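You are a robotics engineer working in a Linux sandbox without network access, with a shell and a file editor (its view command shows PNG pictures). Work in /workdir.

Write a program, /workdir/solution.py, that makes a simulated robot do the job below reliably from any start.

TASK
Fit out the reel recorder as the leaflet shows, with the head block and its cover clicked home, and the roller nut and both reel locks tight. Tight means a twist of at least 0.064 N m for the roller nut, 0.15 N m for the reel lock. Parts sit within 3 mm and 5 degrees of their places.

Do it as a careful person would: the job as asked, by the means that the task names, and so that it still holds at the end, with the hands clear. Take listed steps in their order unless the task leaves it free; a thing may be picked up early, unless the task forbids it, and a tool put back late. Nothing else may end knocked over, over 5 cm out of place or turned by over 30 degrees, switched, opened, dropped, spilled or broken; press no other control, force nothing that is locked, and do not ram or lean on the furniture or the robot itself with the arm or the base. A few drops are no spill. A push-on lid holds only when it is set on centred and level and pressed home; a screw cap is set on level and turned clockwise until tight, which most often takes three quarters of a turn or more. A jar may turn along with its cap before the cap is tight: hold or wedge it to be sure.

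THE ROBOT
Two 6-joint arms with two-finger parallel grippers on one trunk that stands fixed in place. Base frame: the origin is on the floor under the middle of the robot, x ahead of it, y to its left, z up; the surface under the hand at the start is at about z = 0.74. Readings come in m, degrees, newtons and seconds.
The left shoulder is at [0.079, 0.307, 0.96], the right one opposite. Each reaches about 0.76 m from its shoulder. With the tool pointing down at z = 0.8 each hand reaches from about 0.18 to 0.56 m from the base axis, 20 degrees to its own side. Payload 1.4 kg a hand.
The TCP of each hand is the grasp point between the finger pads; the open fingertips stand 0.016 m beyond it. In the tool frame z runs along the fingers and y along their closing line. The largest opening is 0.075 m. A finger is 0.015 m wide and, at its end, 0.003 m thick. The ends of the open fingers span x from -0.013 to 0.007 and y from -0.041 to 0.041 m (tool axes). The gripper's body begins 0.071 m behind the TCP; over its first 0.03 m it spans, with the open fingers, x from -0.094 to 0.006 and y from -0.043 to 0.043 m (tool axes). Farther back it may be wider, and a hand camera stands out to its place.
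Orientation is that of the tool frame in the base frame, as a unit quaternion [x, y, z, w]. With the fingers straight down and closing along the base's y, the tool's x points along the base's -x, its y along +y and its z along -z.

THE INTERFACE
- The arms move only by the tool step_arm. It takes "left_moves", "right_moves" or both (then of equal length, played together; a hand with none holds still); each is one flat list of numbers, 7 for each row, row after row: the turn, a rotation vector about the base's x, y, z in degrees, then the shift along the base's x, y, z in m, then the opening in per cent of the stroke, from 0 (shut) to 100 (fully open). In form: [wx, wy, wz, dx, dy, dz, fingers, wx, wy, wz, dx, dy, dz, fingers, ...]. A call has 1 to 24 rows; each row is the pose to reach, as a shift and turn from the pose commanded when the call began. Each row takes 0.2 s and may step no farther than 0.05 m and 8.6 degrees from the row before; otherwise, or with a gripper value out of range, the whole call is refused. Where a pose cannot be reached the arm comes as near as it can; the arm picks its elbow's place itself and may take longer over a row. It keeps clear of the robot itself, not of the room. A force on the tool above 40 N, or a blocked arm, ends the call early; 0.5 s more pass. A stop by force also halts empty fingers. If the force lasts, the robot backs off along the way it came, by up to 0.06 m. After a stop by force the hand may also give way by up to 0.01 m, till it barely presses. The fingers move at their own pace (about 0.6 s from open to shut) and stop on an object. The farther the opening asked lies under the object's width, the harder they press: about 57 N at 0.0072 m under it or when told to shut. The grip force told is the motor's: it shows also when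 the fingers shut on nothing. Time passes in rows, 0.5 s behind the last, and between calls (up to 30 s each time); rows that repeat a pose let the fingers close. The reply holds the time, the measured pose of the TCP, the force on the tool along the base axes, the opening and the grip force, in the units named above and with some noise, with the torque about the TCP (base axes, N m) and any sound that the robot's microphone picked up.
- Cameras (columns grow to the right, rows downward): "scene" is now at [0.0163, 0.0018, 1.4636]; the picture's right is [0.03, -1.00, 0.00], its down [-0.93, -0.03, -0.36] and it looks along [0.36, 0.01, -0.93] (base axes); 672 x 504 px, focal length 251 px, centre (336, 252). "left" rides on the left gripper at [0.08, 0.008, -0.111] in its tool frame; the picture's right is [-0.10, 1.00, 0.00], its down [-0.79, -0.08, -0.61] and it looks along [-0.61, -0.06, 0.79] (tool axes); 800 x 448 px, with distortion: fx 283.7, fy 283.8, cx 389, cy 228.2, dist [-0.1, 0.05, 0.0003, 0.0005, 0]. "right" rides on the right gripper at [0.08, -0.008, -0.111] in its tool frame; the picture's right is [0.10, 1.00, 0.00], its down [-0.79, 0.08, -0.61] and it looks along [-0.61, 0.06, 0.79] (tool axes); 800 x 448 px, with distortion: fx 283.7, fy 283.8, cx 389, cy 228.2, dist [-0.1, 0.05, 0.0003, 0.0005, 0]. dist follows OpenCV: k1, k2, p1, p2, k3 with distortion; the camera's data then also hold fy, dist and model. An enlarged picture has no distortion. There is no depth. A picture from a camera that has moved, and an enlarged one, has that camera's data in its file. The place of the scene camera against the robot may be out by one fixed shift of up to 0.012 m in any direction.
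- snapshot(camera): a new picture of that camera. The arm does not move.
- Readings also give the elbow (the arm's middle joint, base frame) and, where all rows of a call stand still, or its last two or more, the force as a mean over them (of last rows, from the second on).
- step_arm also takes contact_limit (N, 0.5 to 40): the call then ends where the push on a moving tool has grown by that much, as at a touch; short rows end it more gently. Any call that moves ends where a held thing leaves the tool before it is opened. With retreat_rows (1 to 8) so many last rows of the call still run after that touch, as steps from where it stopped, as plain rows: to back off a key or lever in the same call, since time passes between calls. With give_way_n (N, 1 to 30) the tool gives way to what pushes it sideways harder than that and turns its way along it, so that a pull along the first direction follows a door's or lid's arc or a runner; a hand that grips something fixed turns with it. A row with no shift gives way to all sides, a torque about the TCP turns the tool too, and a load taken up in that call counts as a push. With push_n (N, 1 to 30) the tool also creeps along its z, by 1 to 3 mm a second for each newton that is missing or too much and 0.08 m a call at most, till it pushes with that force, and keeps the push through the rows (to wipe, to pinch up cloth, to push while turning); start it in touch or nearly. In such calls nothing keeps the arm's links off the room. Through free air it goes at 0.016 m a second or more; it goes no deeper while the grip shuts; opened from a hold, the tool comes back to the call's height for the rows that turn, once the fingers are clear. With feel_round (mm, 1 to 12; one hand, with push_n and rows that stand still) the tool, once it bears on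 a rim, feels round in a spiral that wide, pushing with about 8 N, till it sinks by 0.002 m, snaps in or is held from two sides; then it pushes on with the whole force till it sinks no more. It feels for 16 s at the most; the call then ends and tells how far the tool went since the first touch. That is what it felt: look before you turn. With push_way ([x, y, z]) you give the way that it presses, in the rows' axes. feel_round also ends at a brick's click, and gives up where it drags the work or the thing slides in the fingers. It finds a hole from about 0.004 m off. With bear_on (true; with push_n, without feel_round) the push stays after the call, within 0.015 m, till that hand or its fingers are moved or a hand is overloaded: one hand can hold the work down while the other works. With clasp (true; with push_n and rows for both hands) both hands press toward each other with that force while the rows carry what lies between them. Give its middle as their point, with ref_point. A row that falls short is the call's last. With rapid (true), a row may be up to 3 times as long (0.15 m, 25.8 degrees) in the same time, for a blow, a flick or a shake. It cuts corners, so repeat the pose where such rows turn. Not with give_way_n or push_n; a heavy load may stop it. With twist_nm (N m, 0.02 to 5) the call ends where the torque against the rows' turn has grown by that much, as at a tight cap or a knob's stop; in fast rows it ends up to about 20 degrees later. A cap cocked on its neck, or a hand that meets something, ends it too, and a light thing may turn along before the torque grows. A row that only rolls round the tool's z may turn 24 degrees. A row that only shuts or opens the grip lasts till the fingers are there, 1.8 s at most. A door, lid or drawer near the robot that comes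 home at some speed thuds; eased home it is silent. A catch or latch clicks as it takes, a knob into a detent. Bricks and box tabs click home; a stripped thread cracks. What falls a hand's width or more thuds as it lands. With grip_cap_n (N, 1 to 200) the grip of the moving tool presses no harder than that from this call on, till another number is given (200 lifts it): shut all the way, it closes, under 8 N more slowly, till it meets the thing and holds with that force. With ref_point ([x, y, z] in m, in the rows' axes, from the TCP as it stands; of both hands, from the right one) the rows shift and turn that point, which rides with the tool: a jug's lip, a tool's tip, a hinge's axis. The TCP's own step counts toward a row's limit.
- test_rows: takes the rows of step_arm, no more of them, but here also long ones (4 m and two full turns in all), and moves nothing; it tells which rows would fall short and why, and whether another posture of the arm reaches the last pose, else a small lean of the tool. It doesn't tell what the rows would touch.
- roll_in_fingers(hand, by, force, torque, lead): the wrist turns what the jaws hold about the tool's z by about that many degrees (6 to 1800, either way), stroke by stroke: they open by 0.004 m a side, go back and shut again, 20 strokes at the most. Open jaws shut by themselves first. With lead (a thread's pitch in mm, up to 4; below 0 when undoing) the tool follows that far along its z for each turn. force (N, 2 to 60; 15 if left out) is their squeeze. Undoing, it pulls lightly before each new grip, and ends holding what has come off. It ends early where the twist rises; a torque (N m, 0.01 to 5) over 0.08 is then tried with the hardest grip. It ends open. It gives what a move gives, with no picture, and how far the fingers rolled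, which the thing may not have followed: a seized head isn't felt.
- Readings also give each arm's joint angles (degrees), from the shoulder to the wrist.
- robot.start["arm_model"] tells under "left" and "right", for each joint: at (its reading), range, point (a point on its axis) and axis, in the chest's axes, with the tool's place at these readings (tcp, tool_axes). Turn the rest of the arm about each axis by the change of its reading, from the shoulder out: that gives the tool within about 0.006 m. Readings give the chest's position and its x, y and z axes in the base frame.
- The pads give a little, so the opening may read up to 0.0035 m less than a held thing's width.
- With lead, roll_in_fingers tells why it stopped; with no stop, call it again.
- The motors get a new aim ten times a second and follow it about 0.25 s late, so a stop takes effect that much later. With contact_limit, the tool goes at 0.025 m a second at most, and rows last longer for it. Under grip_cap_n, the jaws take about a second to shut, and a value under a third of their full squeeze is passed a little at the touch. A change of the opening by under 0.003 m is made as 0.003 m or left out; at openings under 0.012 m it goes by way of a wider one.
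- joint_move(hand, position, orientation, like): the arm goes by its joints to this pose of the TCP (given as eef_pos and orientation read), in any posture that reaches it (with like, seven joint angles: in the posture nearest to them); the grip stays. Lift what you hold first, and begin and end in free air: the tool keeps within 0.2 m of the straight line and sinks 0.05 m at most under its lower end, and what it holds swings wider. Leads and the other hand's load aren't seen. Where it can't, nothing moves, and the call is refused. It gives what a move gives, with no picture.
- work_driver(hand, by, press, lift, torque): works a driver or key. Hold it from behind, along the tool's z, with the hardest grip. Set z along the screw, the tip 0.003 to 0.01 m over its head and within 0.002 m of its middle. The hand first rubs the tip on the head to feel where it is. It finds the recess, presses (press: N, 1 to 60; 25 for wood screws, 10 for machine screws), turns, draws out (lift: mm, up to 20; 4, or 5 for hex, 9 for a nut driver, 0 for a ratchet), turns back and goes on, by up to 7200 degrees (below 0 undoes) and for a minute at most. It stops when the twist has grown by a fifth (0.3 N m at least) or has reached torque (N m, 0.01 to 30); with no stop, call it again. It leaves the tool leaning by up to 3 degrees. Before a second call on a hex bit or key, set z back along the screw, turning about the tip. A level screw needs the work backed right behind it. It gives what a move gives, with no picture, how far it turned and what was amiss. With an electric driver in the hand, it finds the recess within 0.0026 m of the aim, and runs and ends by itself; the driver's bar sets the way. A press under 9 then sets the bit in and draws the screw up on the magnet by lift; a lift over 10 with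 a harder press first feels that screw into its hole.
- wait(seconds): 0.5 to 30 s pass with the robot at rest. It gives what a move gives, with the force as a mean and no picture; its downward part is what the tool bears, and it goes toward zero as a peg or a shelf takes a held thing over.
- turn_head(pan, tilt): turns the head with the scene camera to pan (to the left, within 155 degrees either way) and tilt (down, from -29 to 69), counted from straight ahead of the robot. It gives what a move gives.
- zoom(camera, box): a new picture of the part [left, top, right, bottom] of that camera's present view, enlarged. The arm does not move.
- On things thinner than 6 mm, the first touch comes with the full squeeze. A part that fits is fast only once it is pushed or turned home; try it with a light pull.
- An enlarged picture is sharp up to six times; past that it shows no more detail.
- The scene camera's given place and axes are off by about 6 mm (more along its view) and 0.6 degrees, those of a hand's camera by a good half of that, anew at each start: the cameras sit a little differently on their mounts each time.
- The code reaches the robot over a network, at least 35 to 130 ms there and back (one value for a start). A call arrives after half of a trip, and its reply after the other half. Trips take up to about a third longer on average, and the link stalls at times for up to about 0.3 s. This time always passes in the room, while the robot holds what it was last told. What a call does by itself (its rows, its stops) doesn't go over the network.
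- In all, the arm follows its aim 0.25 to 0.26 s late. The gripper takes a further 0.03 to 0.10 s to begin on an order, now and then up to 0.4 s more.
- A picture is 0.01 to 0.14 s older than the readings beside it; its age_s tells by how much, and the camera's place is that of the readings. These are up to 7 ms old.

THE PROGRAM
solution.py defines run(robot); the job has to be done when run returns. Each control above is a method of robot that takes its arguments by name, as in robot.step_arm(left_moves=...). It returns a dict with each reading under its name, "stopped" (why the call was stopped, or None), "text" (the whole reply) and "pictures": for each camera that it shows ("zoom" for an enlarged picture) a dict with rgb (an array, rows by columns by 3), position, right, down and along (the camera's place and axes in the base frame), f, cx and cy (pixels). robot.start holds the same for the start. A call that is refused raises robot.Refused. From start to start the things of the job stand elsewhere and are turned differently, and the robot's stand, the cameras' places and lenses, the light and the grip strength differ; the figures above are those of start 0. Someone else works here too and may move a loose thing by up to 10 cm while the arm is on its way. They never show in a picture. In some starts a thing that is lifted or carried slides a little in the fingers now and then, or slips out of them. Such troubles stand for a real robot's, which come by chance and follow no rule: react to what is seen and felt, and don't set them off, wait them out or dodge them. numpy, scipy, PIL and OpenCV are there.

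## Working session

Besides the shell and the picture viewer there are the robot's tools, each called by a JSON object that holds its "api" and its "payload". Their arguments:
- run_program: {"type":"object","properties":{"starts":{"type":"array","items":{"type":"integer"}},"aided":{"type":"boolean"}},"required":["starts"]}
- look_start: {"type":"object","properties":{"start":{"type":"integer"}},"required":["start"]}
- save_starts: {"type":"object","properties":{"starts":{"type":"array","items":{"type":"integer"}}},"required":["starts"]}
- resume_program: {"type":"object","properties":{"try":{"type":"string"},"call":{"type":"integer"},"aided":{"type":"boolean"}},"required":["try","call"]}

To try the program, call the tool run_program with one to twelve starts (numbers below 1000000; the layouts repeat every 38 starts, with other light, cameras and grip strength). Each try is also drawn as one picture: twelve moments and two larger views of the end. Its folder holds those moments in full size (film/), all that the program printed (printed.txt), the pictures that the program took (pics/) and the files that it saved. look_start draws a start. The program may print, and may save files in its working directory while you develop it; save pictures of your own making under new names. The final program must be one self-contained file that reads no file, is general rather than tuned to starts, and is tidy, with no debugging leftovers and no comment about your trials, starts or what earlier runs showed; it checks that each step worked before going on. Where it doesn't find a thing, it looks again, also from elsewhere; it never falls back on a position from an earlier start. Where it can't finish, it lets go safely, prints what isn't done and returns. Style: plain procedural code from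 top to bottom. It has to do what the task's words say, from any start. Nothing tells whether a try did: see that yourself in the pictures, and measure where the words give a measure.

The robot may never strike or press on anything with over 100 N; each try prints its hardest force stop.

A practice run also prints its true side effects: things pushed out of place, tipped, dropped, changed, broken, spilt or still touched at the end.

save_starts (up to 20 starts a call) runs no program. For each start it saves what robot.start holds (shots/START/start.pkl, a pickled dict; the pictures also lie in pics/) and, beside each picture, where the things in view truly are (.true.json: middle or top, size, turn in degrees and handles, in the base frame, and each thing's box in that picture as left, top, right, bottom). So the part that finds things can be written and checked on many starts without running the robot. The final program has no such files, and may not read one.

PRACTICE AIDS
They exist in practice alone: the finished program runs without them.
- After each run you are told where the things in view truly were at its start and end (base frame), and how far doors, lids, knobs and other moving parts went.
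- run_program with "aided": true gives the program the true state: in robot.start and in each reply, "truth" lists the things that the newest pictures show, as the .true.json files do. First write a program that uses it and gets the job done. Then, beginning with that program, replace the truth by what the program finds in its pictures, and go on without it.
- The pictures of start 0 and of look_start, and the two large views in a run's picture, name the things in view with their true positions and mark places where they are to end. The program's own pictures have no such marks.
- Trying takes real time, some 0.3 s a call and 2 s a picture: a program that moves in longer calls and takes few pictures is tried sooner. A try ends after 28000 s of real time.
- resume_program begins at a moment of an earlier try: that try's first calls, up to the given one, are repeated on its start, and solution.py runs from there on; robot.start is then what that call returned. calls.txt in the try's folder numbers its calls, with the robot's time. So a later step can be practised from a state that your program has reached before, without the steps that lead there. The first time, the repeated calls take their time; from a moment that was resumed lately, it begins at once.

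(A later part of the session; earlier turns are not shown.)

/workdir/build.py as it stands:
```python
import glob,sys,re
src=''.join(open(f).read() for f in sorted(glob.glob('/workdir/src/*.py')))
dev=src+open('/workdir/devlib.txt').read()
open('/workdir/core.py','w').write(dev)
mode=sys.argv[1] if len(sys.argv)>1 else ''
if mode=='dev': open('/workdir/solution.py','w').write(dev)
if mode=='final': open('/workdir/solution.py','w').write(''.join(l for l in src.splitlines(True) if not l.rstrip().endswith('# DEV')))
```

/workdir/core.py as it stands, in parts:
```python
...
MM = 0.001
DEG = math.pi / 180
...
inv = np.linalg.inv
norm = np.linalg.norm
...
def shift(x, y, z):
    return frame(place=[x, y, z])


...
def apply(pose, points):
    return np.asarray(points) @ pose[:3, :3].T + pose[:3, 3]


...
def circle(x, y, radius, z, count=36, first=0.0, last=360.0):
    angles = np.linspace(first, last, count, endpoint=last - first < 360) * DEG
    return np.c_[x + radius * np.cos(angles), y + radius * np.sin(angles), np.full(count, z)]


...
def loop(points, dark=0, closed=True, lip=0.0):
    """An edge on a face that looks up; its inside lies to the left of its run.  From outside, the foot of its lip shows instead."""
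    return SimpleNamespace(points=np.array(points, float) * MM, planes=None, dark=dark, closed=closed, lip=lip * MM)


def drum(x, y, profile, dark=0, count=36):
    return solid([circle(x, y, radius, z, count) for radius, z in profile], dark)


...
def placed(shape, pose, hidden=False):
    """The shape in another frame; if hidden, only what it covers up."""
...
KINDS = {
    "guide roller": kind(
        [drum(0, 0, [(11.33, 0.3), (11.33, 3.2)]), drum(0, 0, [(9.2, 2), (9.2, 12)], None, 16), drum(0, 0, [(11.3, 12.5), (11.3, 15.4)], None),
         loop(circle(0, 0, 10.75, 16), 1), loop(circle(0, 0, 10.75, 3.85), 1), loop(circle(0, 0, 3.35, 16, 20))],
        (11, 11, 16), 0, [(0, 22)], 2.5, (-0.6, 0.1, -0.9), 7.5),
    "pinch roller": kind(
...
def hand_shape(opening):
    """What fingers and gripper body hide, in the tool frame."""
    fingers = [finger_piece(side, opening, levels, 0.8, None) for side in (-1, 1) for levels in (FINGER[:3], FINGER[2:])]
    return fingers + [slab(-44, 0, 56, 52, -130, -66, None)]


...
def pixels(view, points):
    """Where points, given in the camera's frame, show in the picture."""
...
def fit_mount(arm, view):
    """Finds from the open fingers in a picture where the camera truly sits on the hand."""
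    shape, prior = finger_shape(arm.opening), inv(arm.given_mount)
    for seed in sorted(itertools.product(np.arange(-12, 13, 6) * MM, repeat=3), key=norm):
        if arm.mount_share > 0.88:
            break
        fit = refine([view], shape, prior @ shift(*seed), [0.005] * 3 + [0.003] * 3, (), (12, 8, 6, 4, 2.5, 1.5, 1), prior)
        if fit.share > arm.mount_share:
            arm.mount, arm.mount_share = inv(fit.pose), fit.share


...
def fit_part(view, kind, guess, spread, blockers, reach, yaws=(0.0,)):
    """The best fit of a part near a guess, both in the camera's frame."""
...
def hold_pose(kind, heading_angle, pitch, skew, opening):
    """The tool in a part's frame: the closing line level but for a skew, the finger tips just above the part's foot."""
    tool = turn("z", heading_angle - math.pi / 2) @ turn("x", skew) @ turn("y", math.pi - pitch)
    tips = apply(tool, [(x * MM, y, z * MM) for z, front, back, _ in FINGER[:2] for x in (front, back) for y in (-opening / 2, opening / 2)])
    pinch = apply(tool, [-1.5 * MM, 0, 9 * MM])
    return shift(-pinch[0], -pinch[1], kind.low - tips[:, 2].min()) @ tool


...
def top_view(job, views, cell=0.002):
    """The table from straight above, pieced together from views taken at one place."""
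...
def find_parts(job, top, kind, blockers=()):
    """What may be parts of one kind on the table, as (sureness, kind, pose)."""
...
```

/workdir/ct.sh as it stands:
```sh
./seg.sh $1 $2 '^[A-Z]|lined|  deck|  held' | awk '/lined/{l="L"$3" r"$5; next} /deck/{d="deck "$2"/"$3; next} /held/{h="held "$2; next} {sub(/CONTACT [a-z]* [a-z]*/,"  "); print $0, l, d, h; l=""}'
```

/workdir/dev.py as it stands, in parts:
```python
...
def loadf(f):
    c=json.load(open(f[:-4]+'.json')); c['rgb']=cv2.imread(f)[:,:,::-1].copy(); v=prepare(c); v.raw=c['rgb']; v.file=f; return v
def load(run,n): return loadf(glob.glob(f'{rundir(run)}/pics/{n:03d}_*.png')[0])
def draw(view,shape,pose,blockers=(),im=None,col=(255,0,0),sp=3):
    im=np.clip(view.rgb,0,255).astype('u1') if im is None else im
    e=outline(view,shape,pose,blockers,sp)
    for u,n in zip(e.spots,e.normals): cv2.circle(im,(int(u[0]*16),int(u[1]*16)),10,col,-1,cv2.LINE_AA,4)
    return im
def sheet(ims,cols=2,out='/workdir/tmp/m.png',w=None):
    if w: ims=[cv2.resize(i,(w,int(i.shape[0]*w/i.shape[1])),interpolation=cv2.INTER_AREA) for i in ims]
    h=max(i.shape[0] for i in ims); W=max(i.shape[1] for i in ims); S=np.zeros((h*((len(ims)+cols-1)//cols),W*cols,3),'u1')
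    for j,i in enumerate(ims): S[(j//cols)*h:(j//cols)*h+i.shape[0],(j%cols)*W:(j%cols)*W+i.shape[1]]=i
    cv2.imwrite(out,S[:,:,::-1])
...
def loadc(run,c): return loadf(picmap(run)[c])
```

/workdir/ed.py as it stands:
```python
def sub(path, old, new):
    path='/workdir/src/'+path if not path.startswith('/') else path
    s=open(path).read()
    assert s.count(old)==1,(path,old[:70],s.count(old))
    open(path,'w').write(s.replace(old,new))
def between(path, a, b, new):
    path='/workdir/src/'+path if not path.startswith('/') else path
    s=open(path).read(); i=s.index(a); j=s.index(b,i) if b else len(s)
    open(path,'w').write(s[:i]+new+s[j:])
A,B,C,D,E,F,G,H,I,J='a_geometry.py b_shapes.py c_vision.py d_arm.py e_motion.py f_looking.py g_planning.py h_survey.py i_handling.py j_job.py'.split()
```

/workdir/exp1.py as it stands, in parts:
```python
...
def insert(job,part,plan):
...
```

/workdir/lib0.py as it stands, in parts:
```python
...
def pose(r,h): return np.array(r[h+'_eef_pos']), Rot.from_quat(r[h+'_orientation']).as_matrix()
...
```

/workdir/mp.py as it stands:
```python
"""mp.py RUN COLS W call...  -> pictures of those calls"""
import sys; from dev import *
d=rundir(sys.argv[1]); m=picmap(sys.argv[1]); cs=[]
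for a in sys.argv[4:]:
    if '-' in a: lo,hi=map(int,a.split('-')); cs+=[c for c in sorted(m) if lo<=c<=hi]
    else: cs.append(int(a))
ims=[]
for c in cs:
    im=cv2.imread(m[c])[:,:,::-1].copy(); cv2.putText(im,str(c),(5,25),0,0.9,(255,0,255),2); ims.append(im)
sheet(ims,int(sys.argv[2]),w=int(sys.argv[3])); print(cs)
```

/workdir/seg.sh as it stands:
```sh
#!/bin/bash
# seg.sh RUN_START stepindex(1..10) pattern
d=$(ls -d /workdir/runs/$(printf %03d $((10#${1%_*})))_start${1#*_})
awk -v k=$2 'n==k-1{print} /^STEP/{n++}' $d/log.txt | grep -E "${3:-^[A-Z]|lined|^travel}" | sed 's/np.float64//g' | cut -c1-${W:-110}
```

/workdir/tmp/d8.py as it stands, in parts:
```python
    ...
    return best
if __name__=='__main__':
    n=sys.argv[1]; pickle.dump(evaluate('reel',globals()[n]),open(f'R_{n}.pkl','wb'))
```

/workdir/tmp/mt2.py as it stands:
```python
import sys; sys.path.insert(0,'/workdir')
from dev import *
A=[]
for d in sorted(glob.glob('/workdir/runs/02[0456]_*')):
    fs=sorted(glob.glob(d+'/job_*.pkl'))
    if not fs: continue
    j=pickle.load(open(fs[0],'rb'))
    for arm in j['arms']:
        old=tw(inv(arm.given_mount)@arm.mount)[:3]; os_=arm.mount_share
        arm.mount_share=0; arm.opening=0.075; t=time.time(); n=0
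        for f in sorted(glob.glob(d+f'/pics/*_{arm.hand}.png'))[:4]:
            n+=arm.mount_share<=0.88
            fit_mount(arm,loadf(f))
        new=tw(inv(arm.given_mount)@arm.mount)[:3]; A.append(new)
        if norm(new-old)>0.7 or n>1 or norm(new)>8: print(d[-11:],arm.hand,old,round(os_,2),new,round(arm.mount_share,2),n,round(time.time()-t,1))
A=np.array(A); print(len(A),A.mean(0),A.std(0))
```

```bash
cd /workdir; python3 - <<'E'
from ed import *
sub(F,"for seed in sorted(itertools.product(np.arange(-12, 13, 6) * MM, repeat=3), key=norm):","for seed in sorted(itertools.product((-6, 0, 6), (-6, 0, 6), (-14, -7, 0, 7, 14)), key=norm):")
sub(F,"prior @ shift(*seed), [0.005]","shift(*np.array(seed) * MM) @ prior, [0.005]")
E
python3 build.py; python3 tmp/mt2.py | awk '{print}' | grep -E "81|^96|0\.[0-7][0-9]* [0-9] " ; cat > tmp/neg.py <<'E'
import glob,re,collections
R=collections.defaultdict(list)
for d in sorted(glob.glob('/workdir/runs/02[0456]_*')):
    cur=None
    for l in open(d+'/log.txt'):
        if l.startswith('PLAN'):
            m=re.match(r'PLAN (.*) (left|right) (\S+) (\S+) (\S+) call (\d+)',l); cur=(m[1],m[3],m[6])
        elif l.startswith('CONTACT') and cur:
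            v=[float(x) for x in re.findall(r'-?\d+\.\d*',l)]
            R[(cur[0],int(cur[1]))].append((round(v[2],1),d[-11:].replace('start',''),cur[2])); cur=None
for k in sorted(R): print(k,len(R[k]),[x if k[1]<0 else x[0] for x in R[k]][:14])
E
python3 tmp/neg.py | cut -c1-170
```

```text
020_start47 right [  2.42  -0.81 -11.17] 1.0 [  2.42  -0.76 -11.45] 1.0 1 0.1
020_start50 right [-1.31 -0.97 -1.33] 0.98 [-1.29 -0.81 -1.41] 0.89 2 0.7
024_start47 left [-0.94 -0.84 -2.71] 1.0 [-0.94 -0.81 -2.93] 1.0 2 0.8
024_start47 right [  2.42  -0.81 -11.17] 1.0 [  2.42  -0.76 -11.45] 1.0 1 0.1
025_start42 left [-0.99 -5.81 -1.71] 0.94 [-0.99 -5.81 -1.7 ] 0.94 3 1.4
026_start80 left [-0.95 -4.82  0.44] 0.91 [-0.95 -4.81  0.45] 0.91 3 1.5
026_start81 left [ 1.66 -2.49 -3.75] 1.0 [ 1.67 -2.45 -3.99] 1.0 2 0.8
026_start81 right [ 4.89  3.29 -2.35] 0.56 [7.56 1.94 8.64] 0.97 1 0.1
96 [-0.36 -1.09  1.51] [2.12 2.24 4.7 ]
('blue reel', -6) 1 [(-2.4, '024_40', '792')]
('blue reel', 0) 16 [0.2, -1.4, 0.9, 0.9, -1.1, -1.5, 0.5, 0.9, 0.0, 0.7, 0.7, -0.3, 0.6, 0.7]
('blue reel', 6) 9 [0.7, -0.9, -1.2, 0.8, 1.0, -0.4, 0.1, -0.1, 0.6]
('blue reel', 12) 5 [1.3, 0.1, 0.4, 0.7, -0.5]
('blue reel', 18) 11 [-16.6, 0.2, 0.5, 0.9, 0.3, 0.7, 0.5, 0.7, 0.9, 1.0, 0.6]
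('blue reel', 24) 2 [0.6, 0.6]
('blue reel', 36) 1 [-0.0]
('blue reel', 42) 1 [-0.1]
('guide roller', -24) 5 [(-5.1, '024_46', '111'), (-4.7, '025_44', '98'), (-4.2, '025_46', '117'), (-10.5, '026_82', '62'), (7.1, '026_84', '89')]
('guide roller', -18) 1 [(-5.8, '020_51', '44')]
('guide roller', -6) 1 [(2.8, '020_55', '99')]
('guide roller', 0) 37 [1.9, 3.3, 1.6, 1.6, 1.9, 3.1, 3.7, 3.2, 2.8, 4.0, 2.5, 2.5, 2.5, 1.6]
('guide roller', 6) 7 [2.2, -3.2, 1.3, 2.1, 2.3, 2.3, 1.8]
('guide roller', 12) 11 [1.5, 1.4, 2.7, 2.3, 1.4, 2.6, 2.2, 1.7, 1.9, 2.5, 1.9]
('guide roller', 18) 9 [0.8, 1.6, 1.7, 1.4, 1.2, 1.0, 2.2, 1.4, 1.1]
('guide roller', 24) 16 [2.4, 1.2, 1.1, 1.5, 1.8, 2.1, 2.1, 1.2, 2.0, 1.5, 1.6, 1.8, 1.2, 1.6]
('guide roller', 30) 6 [1.1, 1.1, 2.0, 1.3, 1.4, 2.0]
('guide roller', 36) 5 [0.5, 0.4, 1.4, 0.5, 0.8]
('head block', 0) 28 [1.2, 0.9, 3.5, 4.7, 1.3, -0.0, 1.7, 2.1, 0.5, 3.6, 0.8, 1.1, 1.9, 2.6]
('head block', 6) 2 [3.4, 1.3]
('head block', 12) 5 [1.8, 3.6, 4.7, 1.8, 4.0]
('head block', 18) 3 [0.2, 0.6, 0.4]
('head block', 24) 5 [0.4, 0.9, 1.1, 1.0, 1.2]
('head block', 36) 1 [0.7]
('head cover', -12) 2 [(0.1, '025_49', '222'), (-0.1, '026_87', '211')]
('head cover', -6) 1 [(2.1, '020_49', '221')]
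('head cover', 0) 15 [0.5, 0.3, -0.2, 0.2, 0.1, -0.8, -0.0, 1.3, -0.6, 0.2, -0.8, 0.1, 0.5, -0.8]
('head cover', 6) 12 [-1.3, -0.8, 0.6, 1.3, -1.5, -1.1, 0.9, -0.4, -2.6, -0.9, -0.1, -0.4]
('head cover', 12) 4 [-0.8, -0.2, -0.2, -0.2]
('head cover', 24) 6 [0.3, -0.4, 1.6, -0.5, -0.3, 0.3]
('head cover', 30) 2 [-2.7, -0.4]
('head cover', 36) 2 [-0.4, -0.6]
('pinch roller', 0) 20 [1.3, 0.9, 1.3, 0.7, 0.8, 1.5, 0.7, 1.4, 0.9, 1.0, 1.1, 1.4, 1.4, 1.2]
('pinch roller', 6) 2 [1.4, 1.2]
('pinch roller', 12) 4 [1.0, 1.2, 1.2, 1.3]
('pinch roller', 18) 5 [1.3, 1.5, 1.0, 1.0, 1.2]
('pinch roller', 24) 8 [0.4, 1.1, 1.2, 0.6, 0.9, 1.2, 0.7, 1.1]
('pinch roller', 30) 3 [1.0, 0.9, 0.8]
('pinch roller', 36) 1 [1.3]
('red reel', -12) 2 [(0.1, '024_48', '876'), (0.3, '025_48', '535')]
('red reel', 0) 6 [-0.6, -3.1, -2.0, -1.6, -0.1, -0.8]
('red reel', 6) 3 [-0.6, -0.7, -0.2]
('red reel', 12) 10 [-0.2, -0.5, 0.4, -0.5, 0.3, -0.1, -0.4, -0.3, -0.3, -0.1]
('red reel', 18) 9 [-0.4, -0.3, 0.1, -0.2, -1.3, -0.2, 0.4, -0.2, 0.2]
('red reel', 24) 6 [-0.3, -0.4, -0.4, -0.1, -0.0, 0.6]
('red reel', 30) 8 [-0.3, 0.3, 0.5, 0.0, 0.5, -0.2, 0.7, 0.1]
('reel lock', -18) 3 [(2.1, '020_50', '6030'), (0.9, '020_54', '851'), (-4.4, '020_54', '1469')]
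('reel lock', 0) 34 [1.6, 2.8, 2.5, -3.4, 2.3, -2.3, -3.8, -3.3, -3.2, -3.6, 3.0, 2.6, 1.6, 2.5]
('reel lock', 6) 8 [2.3, 2.5, 2.6, 2.5, 2.2, 2.2, 2.2, 2.6]
('reel lock', 12) 16 [2.6, 2.8, 1.7, 2.8, 2.3, 1.9, 2.0, 1.6, 2.7, 2.2, 2.7, 2.4, 2.6, 2.8]
('reel lock', 18) 9 [2.7, 2.6, 2.9, 2.4, 2.5, 2.4, 1.9, 2.5, 2.4]
('reel lock', 24) 16 [7.0, 1.4, 2.2, 2.2, 1.2, 1.6, 2.5, 2.3, 2.0, 2.5, 1.2, 2.1, 2.0, 1.9]
('reel lock', 30) 3 [2.2, 2.1, 1.8]
('reel lock', 36) 4 [0.9, 1.2, 1.8, 1.7]
('reel lock', 42) 1 [0.7]
('reel lock', 48) 1 [0.1]
('roller nut', -18) 2 [(3.2, '024_47', '336'), (3.3, '026_85', '362')]
('roller nut', 0) 10 [2.0, 2.4, 2.6, 2.0, 2.6, 2.8, 1.9, 2.5, 2.5, 3.1]
('roller nut', 6) 2 [2.3, 2.8]
('roller nut', 12) 8 [2.3, 1.9, 2.4, 1.9, 1.8, 2.3, 1.9, 1.9]
('roller nut', 18) 5 [2.0, 2.0, 1.4, 1.4, 1.6]
('roller nut', 24) 7 [1.1, 1.1, 1.6, 1.1, 2.1, 1.5, 1.7]
('roller nut', 30) 7 [1.1, 1.3, 1.4, 0.7, 1.2, 0.9, 1.2]
('roller nut', 42) 1 [0.5]
```

```bash
cd /workdir; cat > tmp/gr.py <<'E'
import sys; sys.path.insert(0,'/workdir')
from dev import *
import re
def samples(name,pitches,runs='02[0456]'):
    for d in sorted(glob.glob(f'/workdir/runs/{runs}_*')):
        cur=None; L=open(d+'/log.txt').read().split('\n')
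        for i,l in enumerate(L):
            if l.startswith('PLAN'):
                m=re.match(r'PLAN (.*) (left|right) (\S+) (\S+) (\S+) call (\d+)',l); cur=(m[1],m[2],m[3]); helds=[]
            elif l.startswith('  held') and cur: helds.append((int(re.search(r'call (\d+)',L[i-1])[1]),op))
            elif l.startswith('['):
                m=re.search(r' op (\S+)',l); op=float(m[1])/1000
            elif l.startswith('CONTACT') and cur:
                if cur[0]==name and int(cur[2]) in pitches:
                    v=[float(x) for x in re.findall(r'-?\d+\.\d*',l)]
                    yield d,cur[1],int(cur[2]),helds,v
                cur=None
def armof(d,hand):
    j=pickle.load(open(sorted(glob.glob(d+'/job_*.pkl'))[0],'rb')); return [a for a in j['arms'] if a.hand==hand][0]
if __name__=='__main__':
    ims=[]; K=KINDS['guide roller']
    for d,hand,p,helds,v in samples('guide roller',(-24,-18,-6)):
        arm=armof(d,hand); run=d.split('/')[-1].replace('start','')
        for c,op in helds[:2]:
            view=loadc(run,c); hold=hold_pose(K,0,p*DEG,0,0.04); bl=placed(hand_shape(op),inv(arm.mount))
            fit=fit_part(view,K,inv(arm.mount)@inv(hold),[0.003]*3+[0.05]*3,bl,0.003)
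            print(run,p,c,round(fit.share,2),'dist %.1f'%(norm(fit.pose[:3,3])*1000),'nominal %.1f'%(norm((inv(arm.mount)@inv(hold))[:3,3])*1000),v[:3])
            im=draw(view,K.shape,fit.pose,bl,sp=6); u=pixels(view,apply(fit.pose,[0,0,0.012])).astype(int)
            im=cv2.copyMakeBorder(im,200,200,200,200,0)[u[1]+40:u[1]+360,u[0]+40:u[0]+360].copy(); cv2.putText(im,run,(3,20),0,0.6,(255,0,255),2); ims.append(im)
    sheet(ims,6)
E
python3 tmp/gr.py
```

```text
020_51 -18 59 0.8 dist 164.3 nominal 162.2 [-0.25, 1.93, -5.77]
020_51 -18 63 0.85 dist 164.8 nominal 162.2 [-0.25, 1.93, -5.77]
020_55 -6 117 0.87 dist 159.7 nominal 155.2 [2.87, 0.72, 2.78]
020_55 -6 121 0.87 dist 159.7 nominal 155.2 [2.87, 0.72, 2.78]
024_46 -24 126 0.9 dist 162.9 nominal 161.7 [-0.39, 0.29, -5.09]
024_46 -24 130 0.84 dist 161.8 nominal 161.7 [-0.39, 0.29, -5.09]
025_44 -24 116 0.86 dist 152.4 nominal 155.3 [0.52, 0.5, -4.66]
025_44 -24 120 0.91 dist 152.7 nominal 155.3 [0.52, 0.5, -4.66]
025_46 -24 133 0.9 dist 163.1 nominal 161.7 [-0.55, 0.91, -4.22]
025_46 -24 137 0.82 dist 162.1 nominal 161.7 [-0.55, 0.91, -4.22]
026_82 -24 81 0.87 dist 151.3 nominal 149.8 [0.18, 0.73, -10.54]
026_82 -24 85 0.81 dist 151.0 nominal 149.8 [0.18, 0.73, -10.54]
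026_84 -24 107 0.85 dist 161.6 nominal 159.3 [3.87, 11.51, 7.1]
026_84 -24 111 0.81 dist 161.5 nominal 159.3 [3.87, 11.51, 7.1]
```

View /workdir/tmp/m.png

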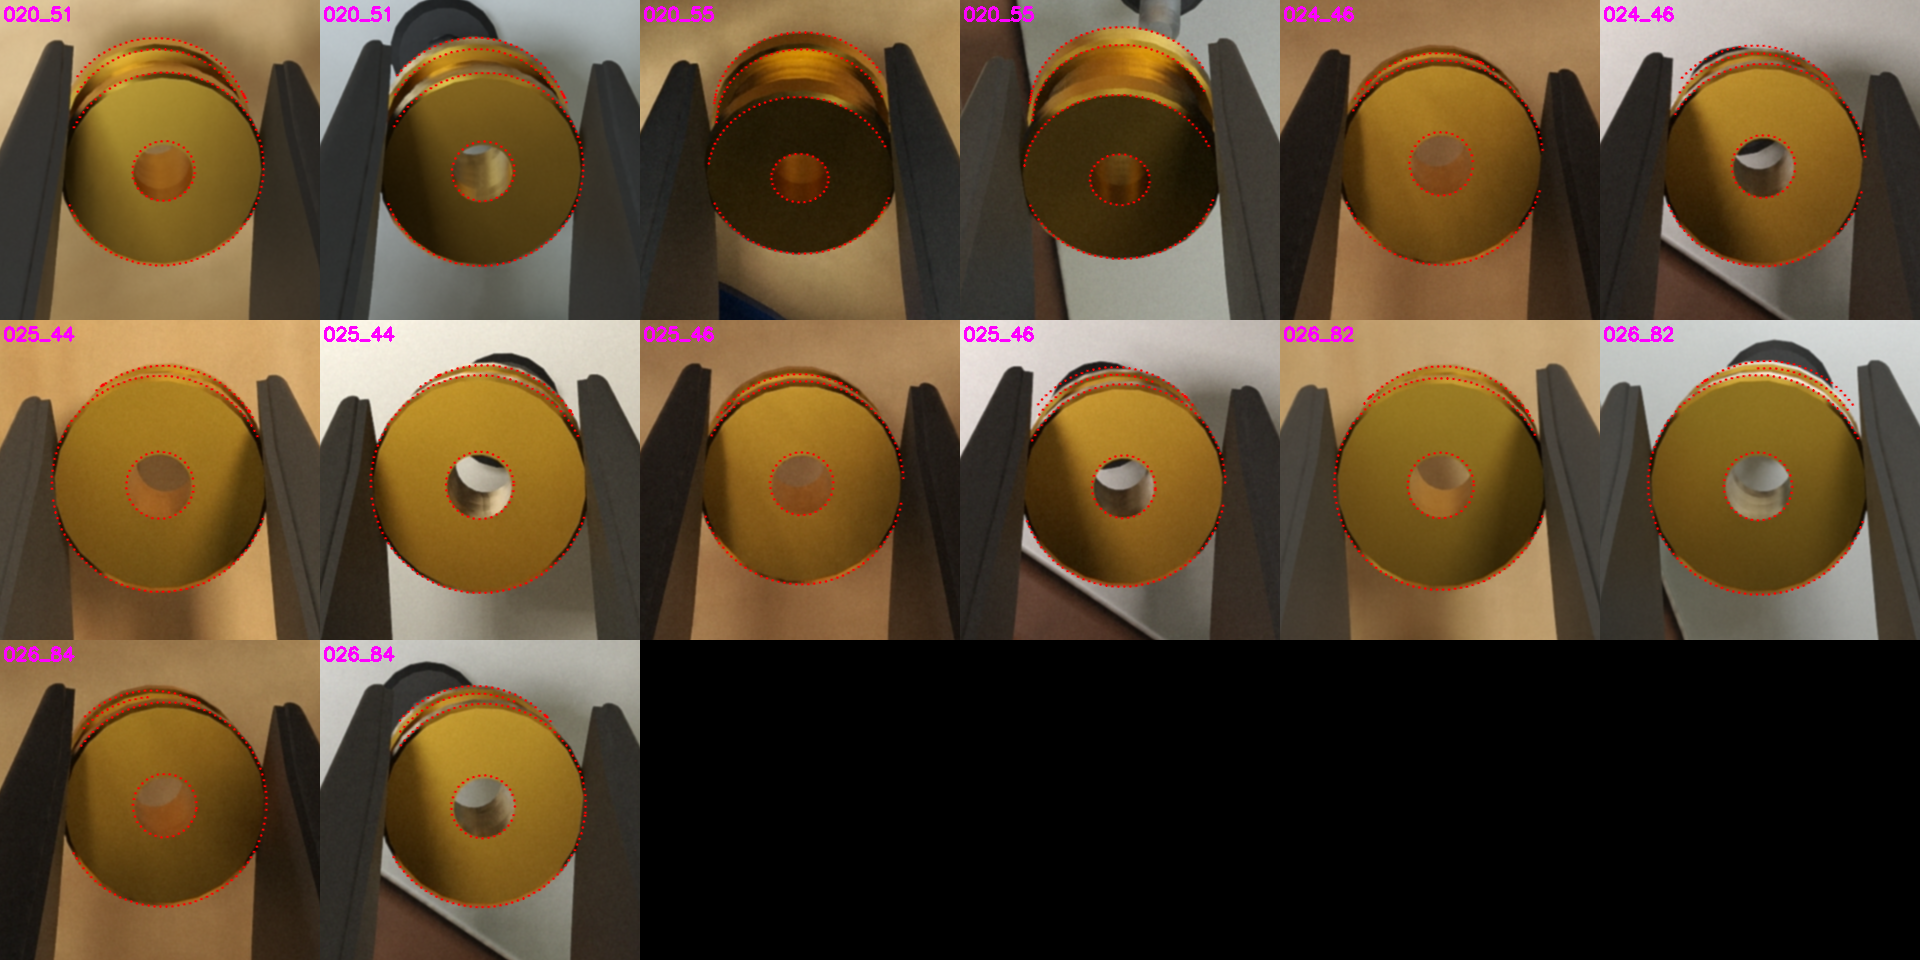

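```bash
cd /workdir; cat > tmp/gr2.py <<'E'
import sys; sys.path.insert(0,'/workdir'); sys.path.insert(0,'/workdir/tmp')
from gr import *
from multiprocessing import Pool
K=KINDS['guide roller']
def variant(top,loopdark,r=10.75):
    sh=[drum(0, 0, [(11.33, 0.3), (11.33, 3.2)]), drum(0, 0, [(9.2, 2), (9.2, 12)], None, 16), drum(0, 0, [(11.3, 12.5), (11.3, 15.4)], top),
         loop(circle(0, 0, r, 16), loopdark), loop(circle(0, 0, 10.75, 3.85), 1), loop(circle(0, 0, 3.35, 16, 20))]
    return SimpleNamespace(**dict(vars(K),shape=sh))
V=[variant(None,1),variant(0,1),variant(0,0)]
def work(a):
    d,hand,p,helds,v=a
    arm=armof(d,hand); run=d.split('/')[-1].replace('start',''); out=[]
    for c,op in helds[:2]:
        view=loadc(run,c); hold=hold_pose(K,0,p*DEG,0,0.04); bl=placed(hand_shape(op),inv(arm.mount))
        fits=[fit_part(view,k,inv(arm.mount)@inv(hold),[0.003]*3+[0.05]*3,bl,0.003) for k in V]
        out.append([[norm(f.pose[:3,3])*1000-norm(fits[0].pose[:3,3])*1000,f.share] for f in fits])
    return p,run,v[2],np.array(out)
S=list(samples('guide roller',range(-24,50),'02[456]'))
R=Pool(6).map(work,S)
for p in sorted({r[0] for r in R}):
    A=np.vstack([r[3] for r in R if r[0]==p])
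    print(p,len(A),'d',A[:,1:,0].mean(0),'sd',A[:,1:,0].std(0),'share',A[:,:,1].mean(0),A[:,:,1].min(0))
for r in R:
    if r[0]<0: print(r[1],r[3][:,1:,0].ravel())
E
nproc; time python3 tmp/gr2.py
```

```text
2
-24 10 d [1.54 5.11] sd [1.93 0.88] share [0.86 0.71 0.92] [0.81 0.65 0.81]
0 52 d [0.08 0.03] sd [0.1  0.14] share [0.89 0.91 0.96] [0.8  0.84 0.9 ]
6 12 d [-0.17 -0.23] sd [0.22 0.23] share [0.91 0.9  0.95] [0.85 0.85 0.92]
12 18 d [-0.2  -0.22] sd [0.08 0.07] share [0.92 0.91 0.95] [0.86 0.87 0.92]
18 14 d [-0.53 -0.48] sd [0.17 0.17] share [0.9  0.89 0.96] [0.8  0.8  0.94]
24 24 d [-0.26 -0.31] sd [0.42 0.26] share [0.89 0.87 0.95] [0.81 0.82 0.88]
30 10 d [-0.19 -0.12] sd [0.73 0.54] share [0.8  0.72 0.8 ] [0.42 0.41 0.41]
36 10 d [-0.95 -1.46] sd [1.33 1.58] share [0.75 0.69 0.81] [0.6  0.63 0.79]
024_46 [2.07 5.87 0.21 5.64]
025_44 [ 5.18  5.05 -0.    5.76]
025_46 [2.24 5.77 0.23 5.56]
026_82 [ 4.9   2.71 -0.07  5.12]
026_84 [ 0.65  4.86 -0.05  4.79]
real	0m46.136s
user	1m29.526s
sys	0m0.339s
```

```bash
cd /workdir; python3 - <<'E'
from ed import *
sub(B,"drum(0, 0, [(11.3, 12.5), (11.3, 15.4)], None),\n         loop(circle(0, 0, 10.75, 16), 1),","drum(0, 0, [(11.3, 12.5), (11.3, 15.4)]),\n         loop(circle(0, 0, 10.75, 16)),")
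E
python3 build.py; cat > tmp/sv.py <<'E'
import sys; sys.path.insert(0,'/workdir')
from dev import *
import core,re
from multiprocessing import Pool
old=[drum(0, 0, [(11.33, 0.3), (11.33, 3.2)]), drum(0, 0, [(9.2, 2), (9.2, 12)], None, 16), drum(0, 0, [(11.3, 12.5), (11.3, 15.4)], None),
         loop(circle(0, 0, 10.75, 16), 1), loop(circle(0, 0, 10.75, 3.85), 1), loop(circle(0, 0, 3.35, 16, 20))]
def work(d):
    f=sorted(glob.glob(d+'/job_*.pkl'),key=lambda f:int(f.split('_')[-1][:-4]))
    if not f: return ''
    j=SimpleNamespace(**pickle.load(open(f[0],'rb')))
    for p in j.parts: p.seated=False
    files=[f for f in sorted(glob.glob(d+'/pics/*.png'),key=lambda f:int(f.split('/')[-1].split('_')[0])) if '/000_' not in f]
    i=[n for n,f in enumerate(files) if f.endswith('scene.png') and files[n+1].endswith('zoom.png')][0]
    views=[loadf(f) for f in files[i:i+13]]; P=j.scene_fix@views[0].pose
    for v in views: v.pose=P
    top=top_view(j,views); K=KINDS['guide roller']; out=d[-11:]
    for k in (SimpleNamespace(**dict(vars(K),shape=old)),K):
        F=sorted(find_parts(j,top,k),key=lambda f:-f[0])
        out+=' | '+' '.join('%.2f'%f[0] for f in F[:3])
    return out
for o in Pool(2).map(work,sorted(glob.glob('/workdir/runs/02[56]_*'))): print(o)
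E
time python3 tmp/sv.py
```

```text
025_start39 | 0.87 0.85 0.01 | 0.90 0.88 0.01
025_start40 | 0.88 0.73 0.01 | 0.94 0.87 0.01
025_start42 | 0.88 0.69 0.01 | 0.90 0.76 0.01
025_start43 | 0.93 0.90 0.02 | 0.92 0.85 0.01
025_start44 | 0.98 0.94 0.01 | 0.95 0.95 0.01
025_start46 | 0.90 0.39 0.01 | 0.91 0.75 0.01
025_start48 | 0.93 0.90 0.02 | 0.93 0.88 0.01
025_start49 | 0.91 0.90 0.01 | 0.91 0.88 0.01
025_start52 | 0.89 0.65 0.01 | 0.89 0.76 0.01
025_start53 | 0.92 0.64 0.01 | 0.87 0.74 0.01
025_start56 | 0.95 0.88 0.01 | 0.91 0.89 0.01
025_start57 | 0.91 0.64 0.01 | 0.88 0.81 0.01
026_start76 | 0.91 0.89 0.01 | 0.97 0.88 0.01
026_start77 | 0.90 0.87 0.01 | 0.93 0.93 0.01
026_start78 | 0.88 0.75 0.01 | 0.97 0.87 0.01
026_start79 | 0.90 0.87 0.01 | 0.94 0.91 0.01
026_start80 | 0.87 0.67 0.02 | 0.92 0.73 0.02
026_start81 | 0.94 0.91 0.01 | 0.96 0.85 0.01
026_start82 | 0.95 0.92 0.01 | 0.94 0.90 0.01
026_start83 | 0.94 0.92 0.02 | 0.95 0.91 0.02
026_start84 | 0.90 0.68 0.01 | 0.92 0.75 0.01
026_start85 | 0.94 0.82 0.01 | 0.95 0.92 0.01
026_start86 | 0.93 0.93 0.02 | 0.95 0.93 0.01
026_start87 | 0.91 0.86 0.01 | 0.93 0.91 0.01
real	0m16.913s
user	0m32.114s
sys	0m0.771s
```

```bash
cd /workdir; for s in "80 1" "80 3" "80 4" "82 1" "83 6" "83 7" "79 9"; do set -- $s; echo "== $s"; W=175 ./seg.sh 26_$1 $2 '^[A-Z]|lying|stopped|heard|gripped' | grep -v -E "^CALIB|stroke" | awk '/gripped/{n++; if(n>3) next} {print}' | sed 's/ lag \[[^]]*\]//' | head -30; done
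```

```text
== 80 1
PLAN guide roller left 0 1.1 False call 45
  lying guide roller [(0.84)] 166 match 0.23 [ 0.76  5.37  6.71 -1.02 -0.63  0.  ] z 0.7467
  lying guide roller [(0.94)] 336 match 0.03 [ 0.99 -0.07 -0.8  -1.2  -0.85  0.  ] z 0.7459
[55 t86 l gripped0] p [283.48 474.65 764.76] F [-0.3, 0.0, 0.2] op 21.8  
[56 t89 l send5] p [283.22 473.9  789.21] F [0.5, 0.0, -0.5] op 0.0  stopped in row 5 (left hand): the held thing left the tool; the 
PLAN guide roller left 0 2.5 False call 76
  lying guide roller [(0.51)] 160 match 0.01 [-0.05 -6.25  4.58 -0.    0.47  0.  ] z 0.7446
PLAN guide roller left 0 2.6 False call 96
  lying guide roller [(0.71)] 172 match 0.39 [ 0.09  4.   12.34 -0.17  0.14  0.  ] z 0.7523
  lying guide roller [(0.93)] 339 match 0.24 [-0.3   0.34 -0.8  -0.25  0.41  0.  ] z 0.7515
[108 t157 l gripped0] p [ 336.42 -116.43  771.27] F [-1.0, 2.2, -0.2] op 21.8  
CONTACT guide roller [ 2.43 -0.87  3.52  0.03 -1.11 -1.35]
SPOT [0. 0.] [0. 0.]
CONTACT guide roller [ 0.64 -0.34 -7.01  1.12 -2.17  2.28]
FITTED guide roller 0.62 272 [ 0.11  0.14 -0.46 -0.12  0.55 -0.  ] True
STEP guide roller True call 147 t 199.5 cpu 40
== 80 3
PLAN head block left 30 11.7 True call 202
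  lying head block [(0.98), (0.9)] 331 match 0.92 [-1.35  0.08  5.73 -1.55 -0.65 -0.58] z 0.7457
  lying head block [(0.99), (0.89)] 699 match 0.83 [-2.12  0.5  -0.33 -1.41 -0.85  0.07] z 0.7454
[213 t286 l gripped0] p [465.72 695.93 769.03] F [-1.2, -0.7, -0.3] op 59.5  
PLAN head block left 0 1.7 False call 225
  lying head block [(0.93), (0.86)] 301 match 0.83 [ 1.28  1.26  3.42 -0.09 -1.07  1.49] z 0.7434
  lying head block [(0.91), (0.85)] 507 match 0.72 [-0.52  0.04  1.08 -0.06 -0.44  0.13] z 0.7445
[235 t315 l gripped0] p [331.46 580.96 765.52] F [-0.7, -0.8, 1.1] op 25.3  
[236 t317 l send5] p [331.94 580.08 790.34] F [-0.1, -0.1, -0.8] op 0.0  stopped in row 5 (left hand): the held thing left the tool; 
PLAN head block left 0 4.6 False call 256
  lying head block [(0.92), (0.84)] 295 match 0.72 [-4.18  0.6   2.75 -0.38 -0.03 -0.48] z 0.7428
  lying head block [(0.95), (0.84)] 504 match 0.28 [ 1.3   0.4   0.05 -0.35 -0.15  0.  ] z 0.7428
[267 t354 l gripped0] p [345.31 586.47 763.85] F [1.9, 0.4, 0.3] op 25.3  
CONTACT head block [ 3.37  1.04  1.71 -0.54 -0.07  0.16]
SPOT [0. 0.] [0. 0.]
CONTACT head block [-0.69 -0.7  -6.09 -1.35  0.77  0.12]
[302 t394 l send5] p [342.28 291.83 835.59] F [0.6, -0.4, 20.9] op 25.0  heard: snap
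FITTED head block 0.97 451 [ 0.69 -0.29  1.74  0.05 -0.23 -0.31] True
STEP head block True call 309 t 400.9 cpu 68
== 80 4
PLAN head cover right 0 9.7 True call 309
  lying head cover [(0.92)] 297 match 0.63 [-0.47  1.57 -2.88 -0.68  1.26  0.49] z 0.7371
  lying head cover [(0.91)] 458 match 0.5 [ 0.25 -2.05  0.1  -0.87  1.23 -0.15] z 0.7372
[321 t421 r gripped0] p [ 433.13 -188.74  765.91] F [-0.6, 0.5, 0.6] op 40.2  
PLAN head cover left 0 1.6 False call 333
  lying head cover [(0.96)] 311 match 0.97 [ 0.88 -2.06  5.44 -0.73  0.19  0.18] z 0.7454
  lying head cover [(0.9)] 462 match 0.87 [-0.06 -0.18 -0.16 -1.19  0.89 -0.11] z 0.7453
[346 t457 l gripped0] p [331.11 -22.64 773.46] F [-5.6, 6.1, 0.3] op 40.2  
CONTACT head cover [ 4.81  0.1   0.24 -0.56  0.07 -0.03]
SPOT [0. 0.] [0. 0.]
CONTACT head cover [-0.42 -0.65 -4.3  -1.08  0.65  0.44]
[389 t507 l send5] p [343.2  289.2  834.31] F [-1.4, 1.1, 20.7] op 40.0  heard: snap
FITTED head cover 0.92 428 [-0.43 -0.25  0.53  0.14  0.69  0.04] True
STEP head cover True call 396 t 513.9 cpu 77
== 82 1
PLAN guide roller left 12 3.0 False call 44
  lying guide roller [(0.15)] 144 match 0.0 [ -9.36 -25.66   0.86  -0.03  -0.01   0.  ] z 0.7409
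PLAN guide roller left -24 11.9 False call 62
  lying guide roller [(0.67)] 145 match 0.93 [-0.64  1.3   3.86 -0.14  0.8   0.  ] z 0.7439
  lying guide roller [(0.7)] 317 match 0.84 [-0.24  0.65  5.93  0.07  1.19  0.  ] z 0.7498
[77 t137 l gripped0] p [565.77  13.   768.62] F [0.8, -1.0, 0.5] op 22.1  
CONTACT guide roller [  0.18   0.73 -10.54  -0.6    0.33  -1.33]
FITTED guide roller 0.91 196 [ 0.2   0.62 11.9  -2.32  0.71 -0.  ] True
PRESS left 12 18.6
FITTED guide roller 0.57 242 [ 0.15  0.01 -0.25 -0.68  0.49 -0.  ] True
[129 t201 l gripped0] p [454.78  26.25 833.08] F [-2.6, 1.8, 0.7] op 22.4  
FITTED guide roller 0.56 240 [ 0.09 -0.07 -0.6  -0.63  0.35 -0.  ] True
STEP guide roller True call 140 t 214.2 cpu 45
== 83 6
PLAN roller nut right 24 4.6 False call 354
  lying roller nut [(0.89)] 152 match 0.58 [-5.1   3.24  1.71 -0.    0.45  0.  ] z 0.7417
  lying roller nut [(0.0)] 354 match 0.0 [ 0.  0. -0.  0.  0.  0.] z 0.7417
PLAN roller nut right 24 4.7 False call 378
  lying roller nut [(0.86)] 154 match 0.76 [-3.54  3.7   1.31  0.14  0.41  0.  ] z 0.7413
  lying roller nut [(0.86)] 361 match 0.52 [-1.76  2.27  0.65  0.5   0.64  0.  ] z 0.742
[388 t501 r gripped0] p [ 401.44 -481.14  763.23] F [0.8, -0.3, 0.7] op 20.1  
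CONTACT roller nut [ 3.24 -0.52  1.52  0.05 -0.82  2.03]
SPOT [0. 0.] [0. 0.]
CONTACT roller nut [-0.22  0.82 -4.9   1.04 -0.12  0.22]
STROKES left 24 135 16.7
FITTED roller nut 0.6 310 [-0.3   0.12  6.45 -1.15  0.14  0.  ] True
[438 t572 l gripped0] p [494.71  23.35 853.46] F [-0.3, 0.3, -0.4] op 20.1  
[443 t590 l gripped0] p [495.6   23.54 857.04] F [0.7, 0.1, -0.1] op 20.1  
[518 t849 l send23] p [499.99  29.2  848.66] F [3.0, -0.9, -0.2] op 19.4 {'twist_nm': 0.096} stopped in row 21 (left hand): the torqu
[525 t862 l send23] p [496.06  25.4  848.4 ] F [-8.8, 7.7, -0.2] op 19.8 {'twist_nm': 0.096} stopped in row 4 (left hand): the 
FITTED roller nut 0.68 301 [-0.38  0.19  0.44 -1.11  0.33 -0.  ] True
STEP roller nut True call 533 t 870.2 cpu 61
== 83 7
PLAN red reel right 24 5.2 False call 533
  lying red reel [(0.91)] 325 match 0.27 [-4.61 -1.44 -0.62 -0.89  0.72  4.54] z 0.7394
  lying red reel [(0.78)] 580 match 0.17 [-0.75 -0.2   1.23 -1.19  0.67 -4.36] z 0.7406
[547 t893 r gripped0] p [ 405.86 -136.92  760.59] F [2.2, 1.3, 0.0] op 52.1  
PLAN red reel right 24 8.4 False call 564
  lying red reel [(0.95)] 325 match 0.46 [-3.84 -0.89 -0.92 -0.74  0.24 -5.56] z 0.7391
  lying red reel [(0.81)] 466 match 0.24 [-0.7   0.31  1.27 -1.04  0.34  0.19] z 0.7403
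[575 t922 r gripped0] p [ 405.95 -136.72  761.15] F [1.0, 1.3, -0.5] op 50.5  
CONTACT red reel [ 4.06 -0.46 -0.03  0.92 -0.62  0.07]
SPOT [0. 0.] [0. 0.]
CONTACT red reel [-0.53 -0.98 -0.32  1.88  0.19 -0.18]
CONTACT red reel [-0.98 -1.18  3.77  1.63  0.31 -0.03]
SPOT [0. 0.] [-0.49 -0.59]
CONTACT red reel [-1.74 -2.75 -0.15  2.2  -0.19  0.02]
SPOT [0. 0.] [-1.36 -1.96]
CONTACT red reel [-0.63 -0.89 -0.33  2.8  -0.4   0.16]
CONTACT red reel [-1.14 -1.56  4.7   2.38 -0.18  0.18]
SPOT [0. 0.] [-1.93 -2.74]
CONTACT red reel [ 1.4   1.76 -0.66  3.02 -0.27 -0.12]
SPOT [0. 0.] [-1.23 -1.86]
CONTACT red reel [  1.12   0.63 -25.47   4.13  -1.37  -0.45]
FITTED red reel 0.85 396 [ 0.64  0.28 -0.1  -0.25  0.12  3.16] True
STEP red reel True call 738 t 1116.2 cpu 78
== 79 9
PLAN reel lock right None 16.2 True call 596
  lying reel lock [(0.93)] 213 match 0.44 [ 2.49 -0.41 -1.36 -0.81 -0.45 -0.  ] z 0.7386
  lying reel lock [(0.92)] 371 match 0.33 [-0.85 -2.09 -0.14 -0.67 -0.21 -0.  ] z 0.7385
  lying reel lock [(0.95)] 176 match 0.62 [-1.43  0.05 -0.96 -0.44 -0.39  0.  ] z 0.739
PLAN reel lock right 18 4.2 False call 615
  lying reel lock [(0.95)] 200 match 0.66 [-0.79  1.24  1.34  0.04  0.59  0.  ] z 0.7404
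  lying reel lock [(0.96)] 404 match 0.51 [-1.85  1.05 -1.53  0.34  0.66  0.  ] z 0.7389
[625 t995 r gripped0] p [ 576.12 -349.25  760.4 ] F [-4.4, 1.5, -0.4] op 28.5  
CONTACT reel lock [ 3.87 -0.6   1.86 -0.04 -0.67  0.17]
SPOT [0. 0.] [0. 0.]
CONTACT reel lock [ 0.21  0.28 -5.63  1.02  1.    3.31]
STROKES right 6 200 10.9
FITTED reel lock 0.85 345 [ 0.16 -0.55  8.9   1.21  0.08  0.  ] True
[668 t1052 r gripped0] p [460.6  -61.07 858.42] F [3.4, 0.9, 0.6] op 28.6  
[676 t1074 r gripped0] p [461.1  -61.4  856.82] F [3.0, 1.7, 2.2] op 29.0  
[747 t1278 r send16] p [459.89 -60.44 847.94] F [0.0, 0.3, 0.2] op 29.0 {'twist_nm': 0.22499999999999998} stopped in row 11 (right ha
[755 t1294 r send16] p [460.48 -60.64 850.08] F [1.3, 1.2, 2.0] op 27.9 {'twist_nm': 0.22499999999999998} stopped in row 5 (right han
FITTED reel lock 0.88 328 [ 0.17 -0.56  1.37  1.05 -0.02 -0.  ] True
STEP reel lock True call 763 t 1301.3 cpu 104
```

```bash
cd /workdir; python3 mp.py 26_83 3 600 538 543 544 571 572 579 583 586; W=150 ./ct.sh 26_83 7
```

```text
PLAN red reel right 24 5.2 False call 533   
PLAN red reel right 24 8.4 False call 564   
   [ 4.06 -0.46 -0.03  0.92 -0.62  0.07] L1 r-52 deck 0.94/119 held 0.78
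SPOT [0. 0.] [0. 0.]  deck 0.94/119 held 0.78
   [-0.53 -0.98 -0.32  1.88  0.19 -0.18] L4 r-53 deck 0.91/123 held 0.77
   [-0.98 -1.18  3.77  1.63  0.31 -0.03]  deck 0.94/120 held 0.76
SPOT [0. 0.] [-0.49 -0.59]  deck 0.94/120 held 0.76
   [-1.74 -2.75 -0.15  2.2  -0.19  0.02] L4 r-53 deck 0.93/120 held 0.76
SPOT [0. 0.] [-1.36 -1.96]  deck 0.93/120 held 0.76
   [-0.63 -0.89 -0.33  2.8  -0.4   0.16] L4 r-53 deck 0.93/122 held 0.71
   [-1.14 -1.56  4.7   2.38 -0.18  0.18]  deck 0.95/116 held 0.71
SPOT [0. 0.] [-1.93 -2.74]  deck 0.95/116 held 0.71
   [ 1.4   1.76 -0.66  3.02 -0.27 -0.12] L4 r-53 deck 0.89/130 held 0.74
SPOT [0. 0.] [-1.23 -1.86]  deck 0.89/130 held 0.74
   [  1.12   0.63 -25.47   4.13  -1.37  -0.45] L4 r-52 deck 0.77/182 held 0.75
FITTED red reel 0.85 396 [ 0.64  0.28 -0.1  -0.25  0.12  3.16] True  deck 0.95/121 held 0.75
STEP red reel True call 738 t 1116.2 cpu 78  deck 0.95/121 held 0.75Traceback (most recent call last):
  File "/workdir/mp.py", line 9, in <module>
    im=cv2.imread(m[c])[:,:,::-1].copy(); cv2.putText(im,str(c),(5,25),0,0.9,(255,0,255),2); ims.append(im)
                  ~^^^
KeyError: 538
```

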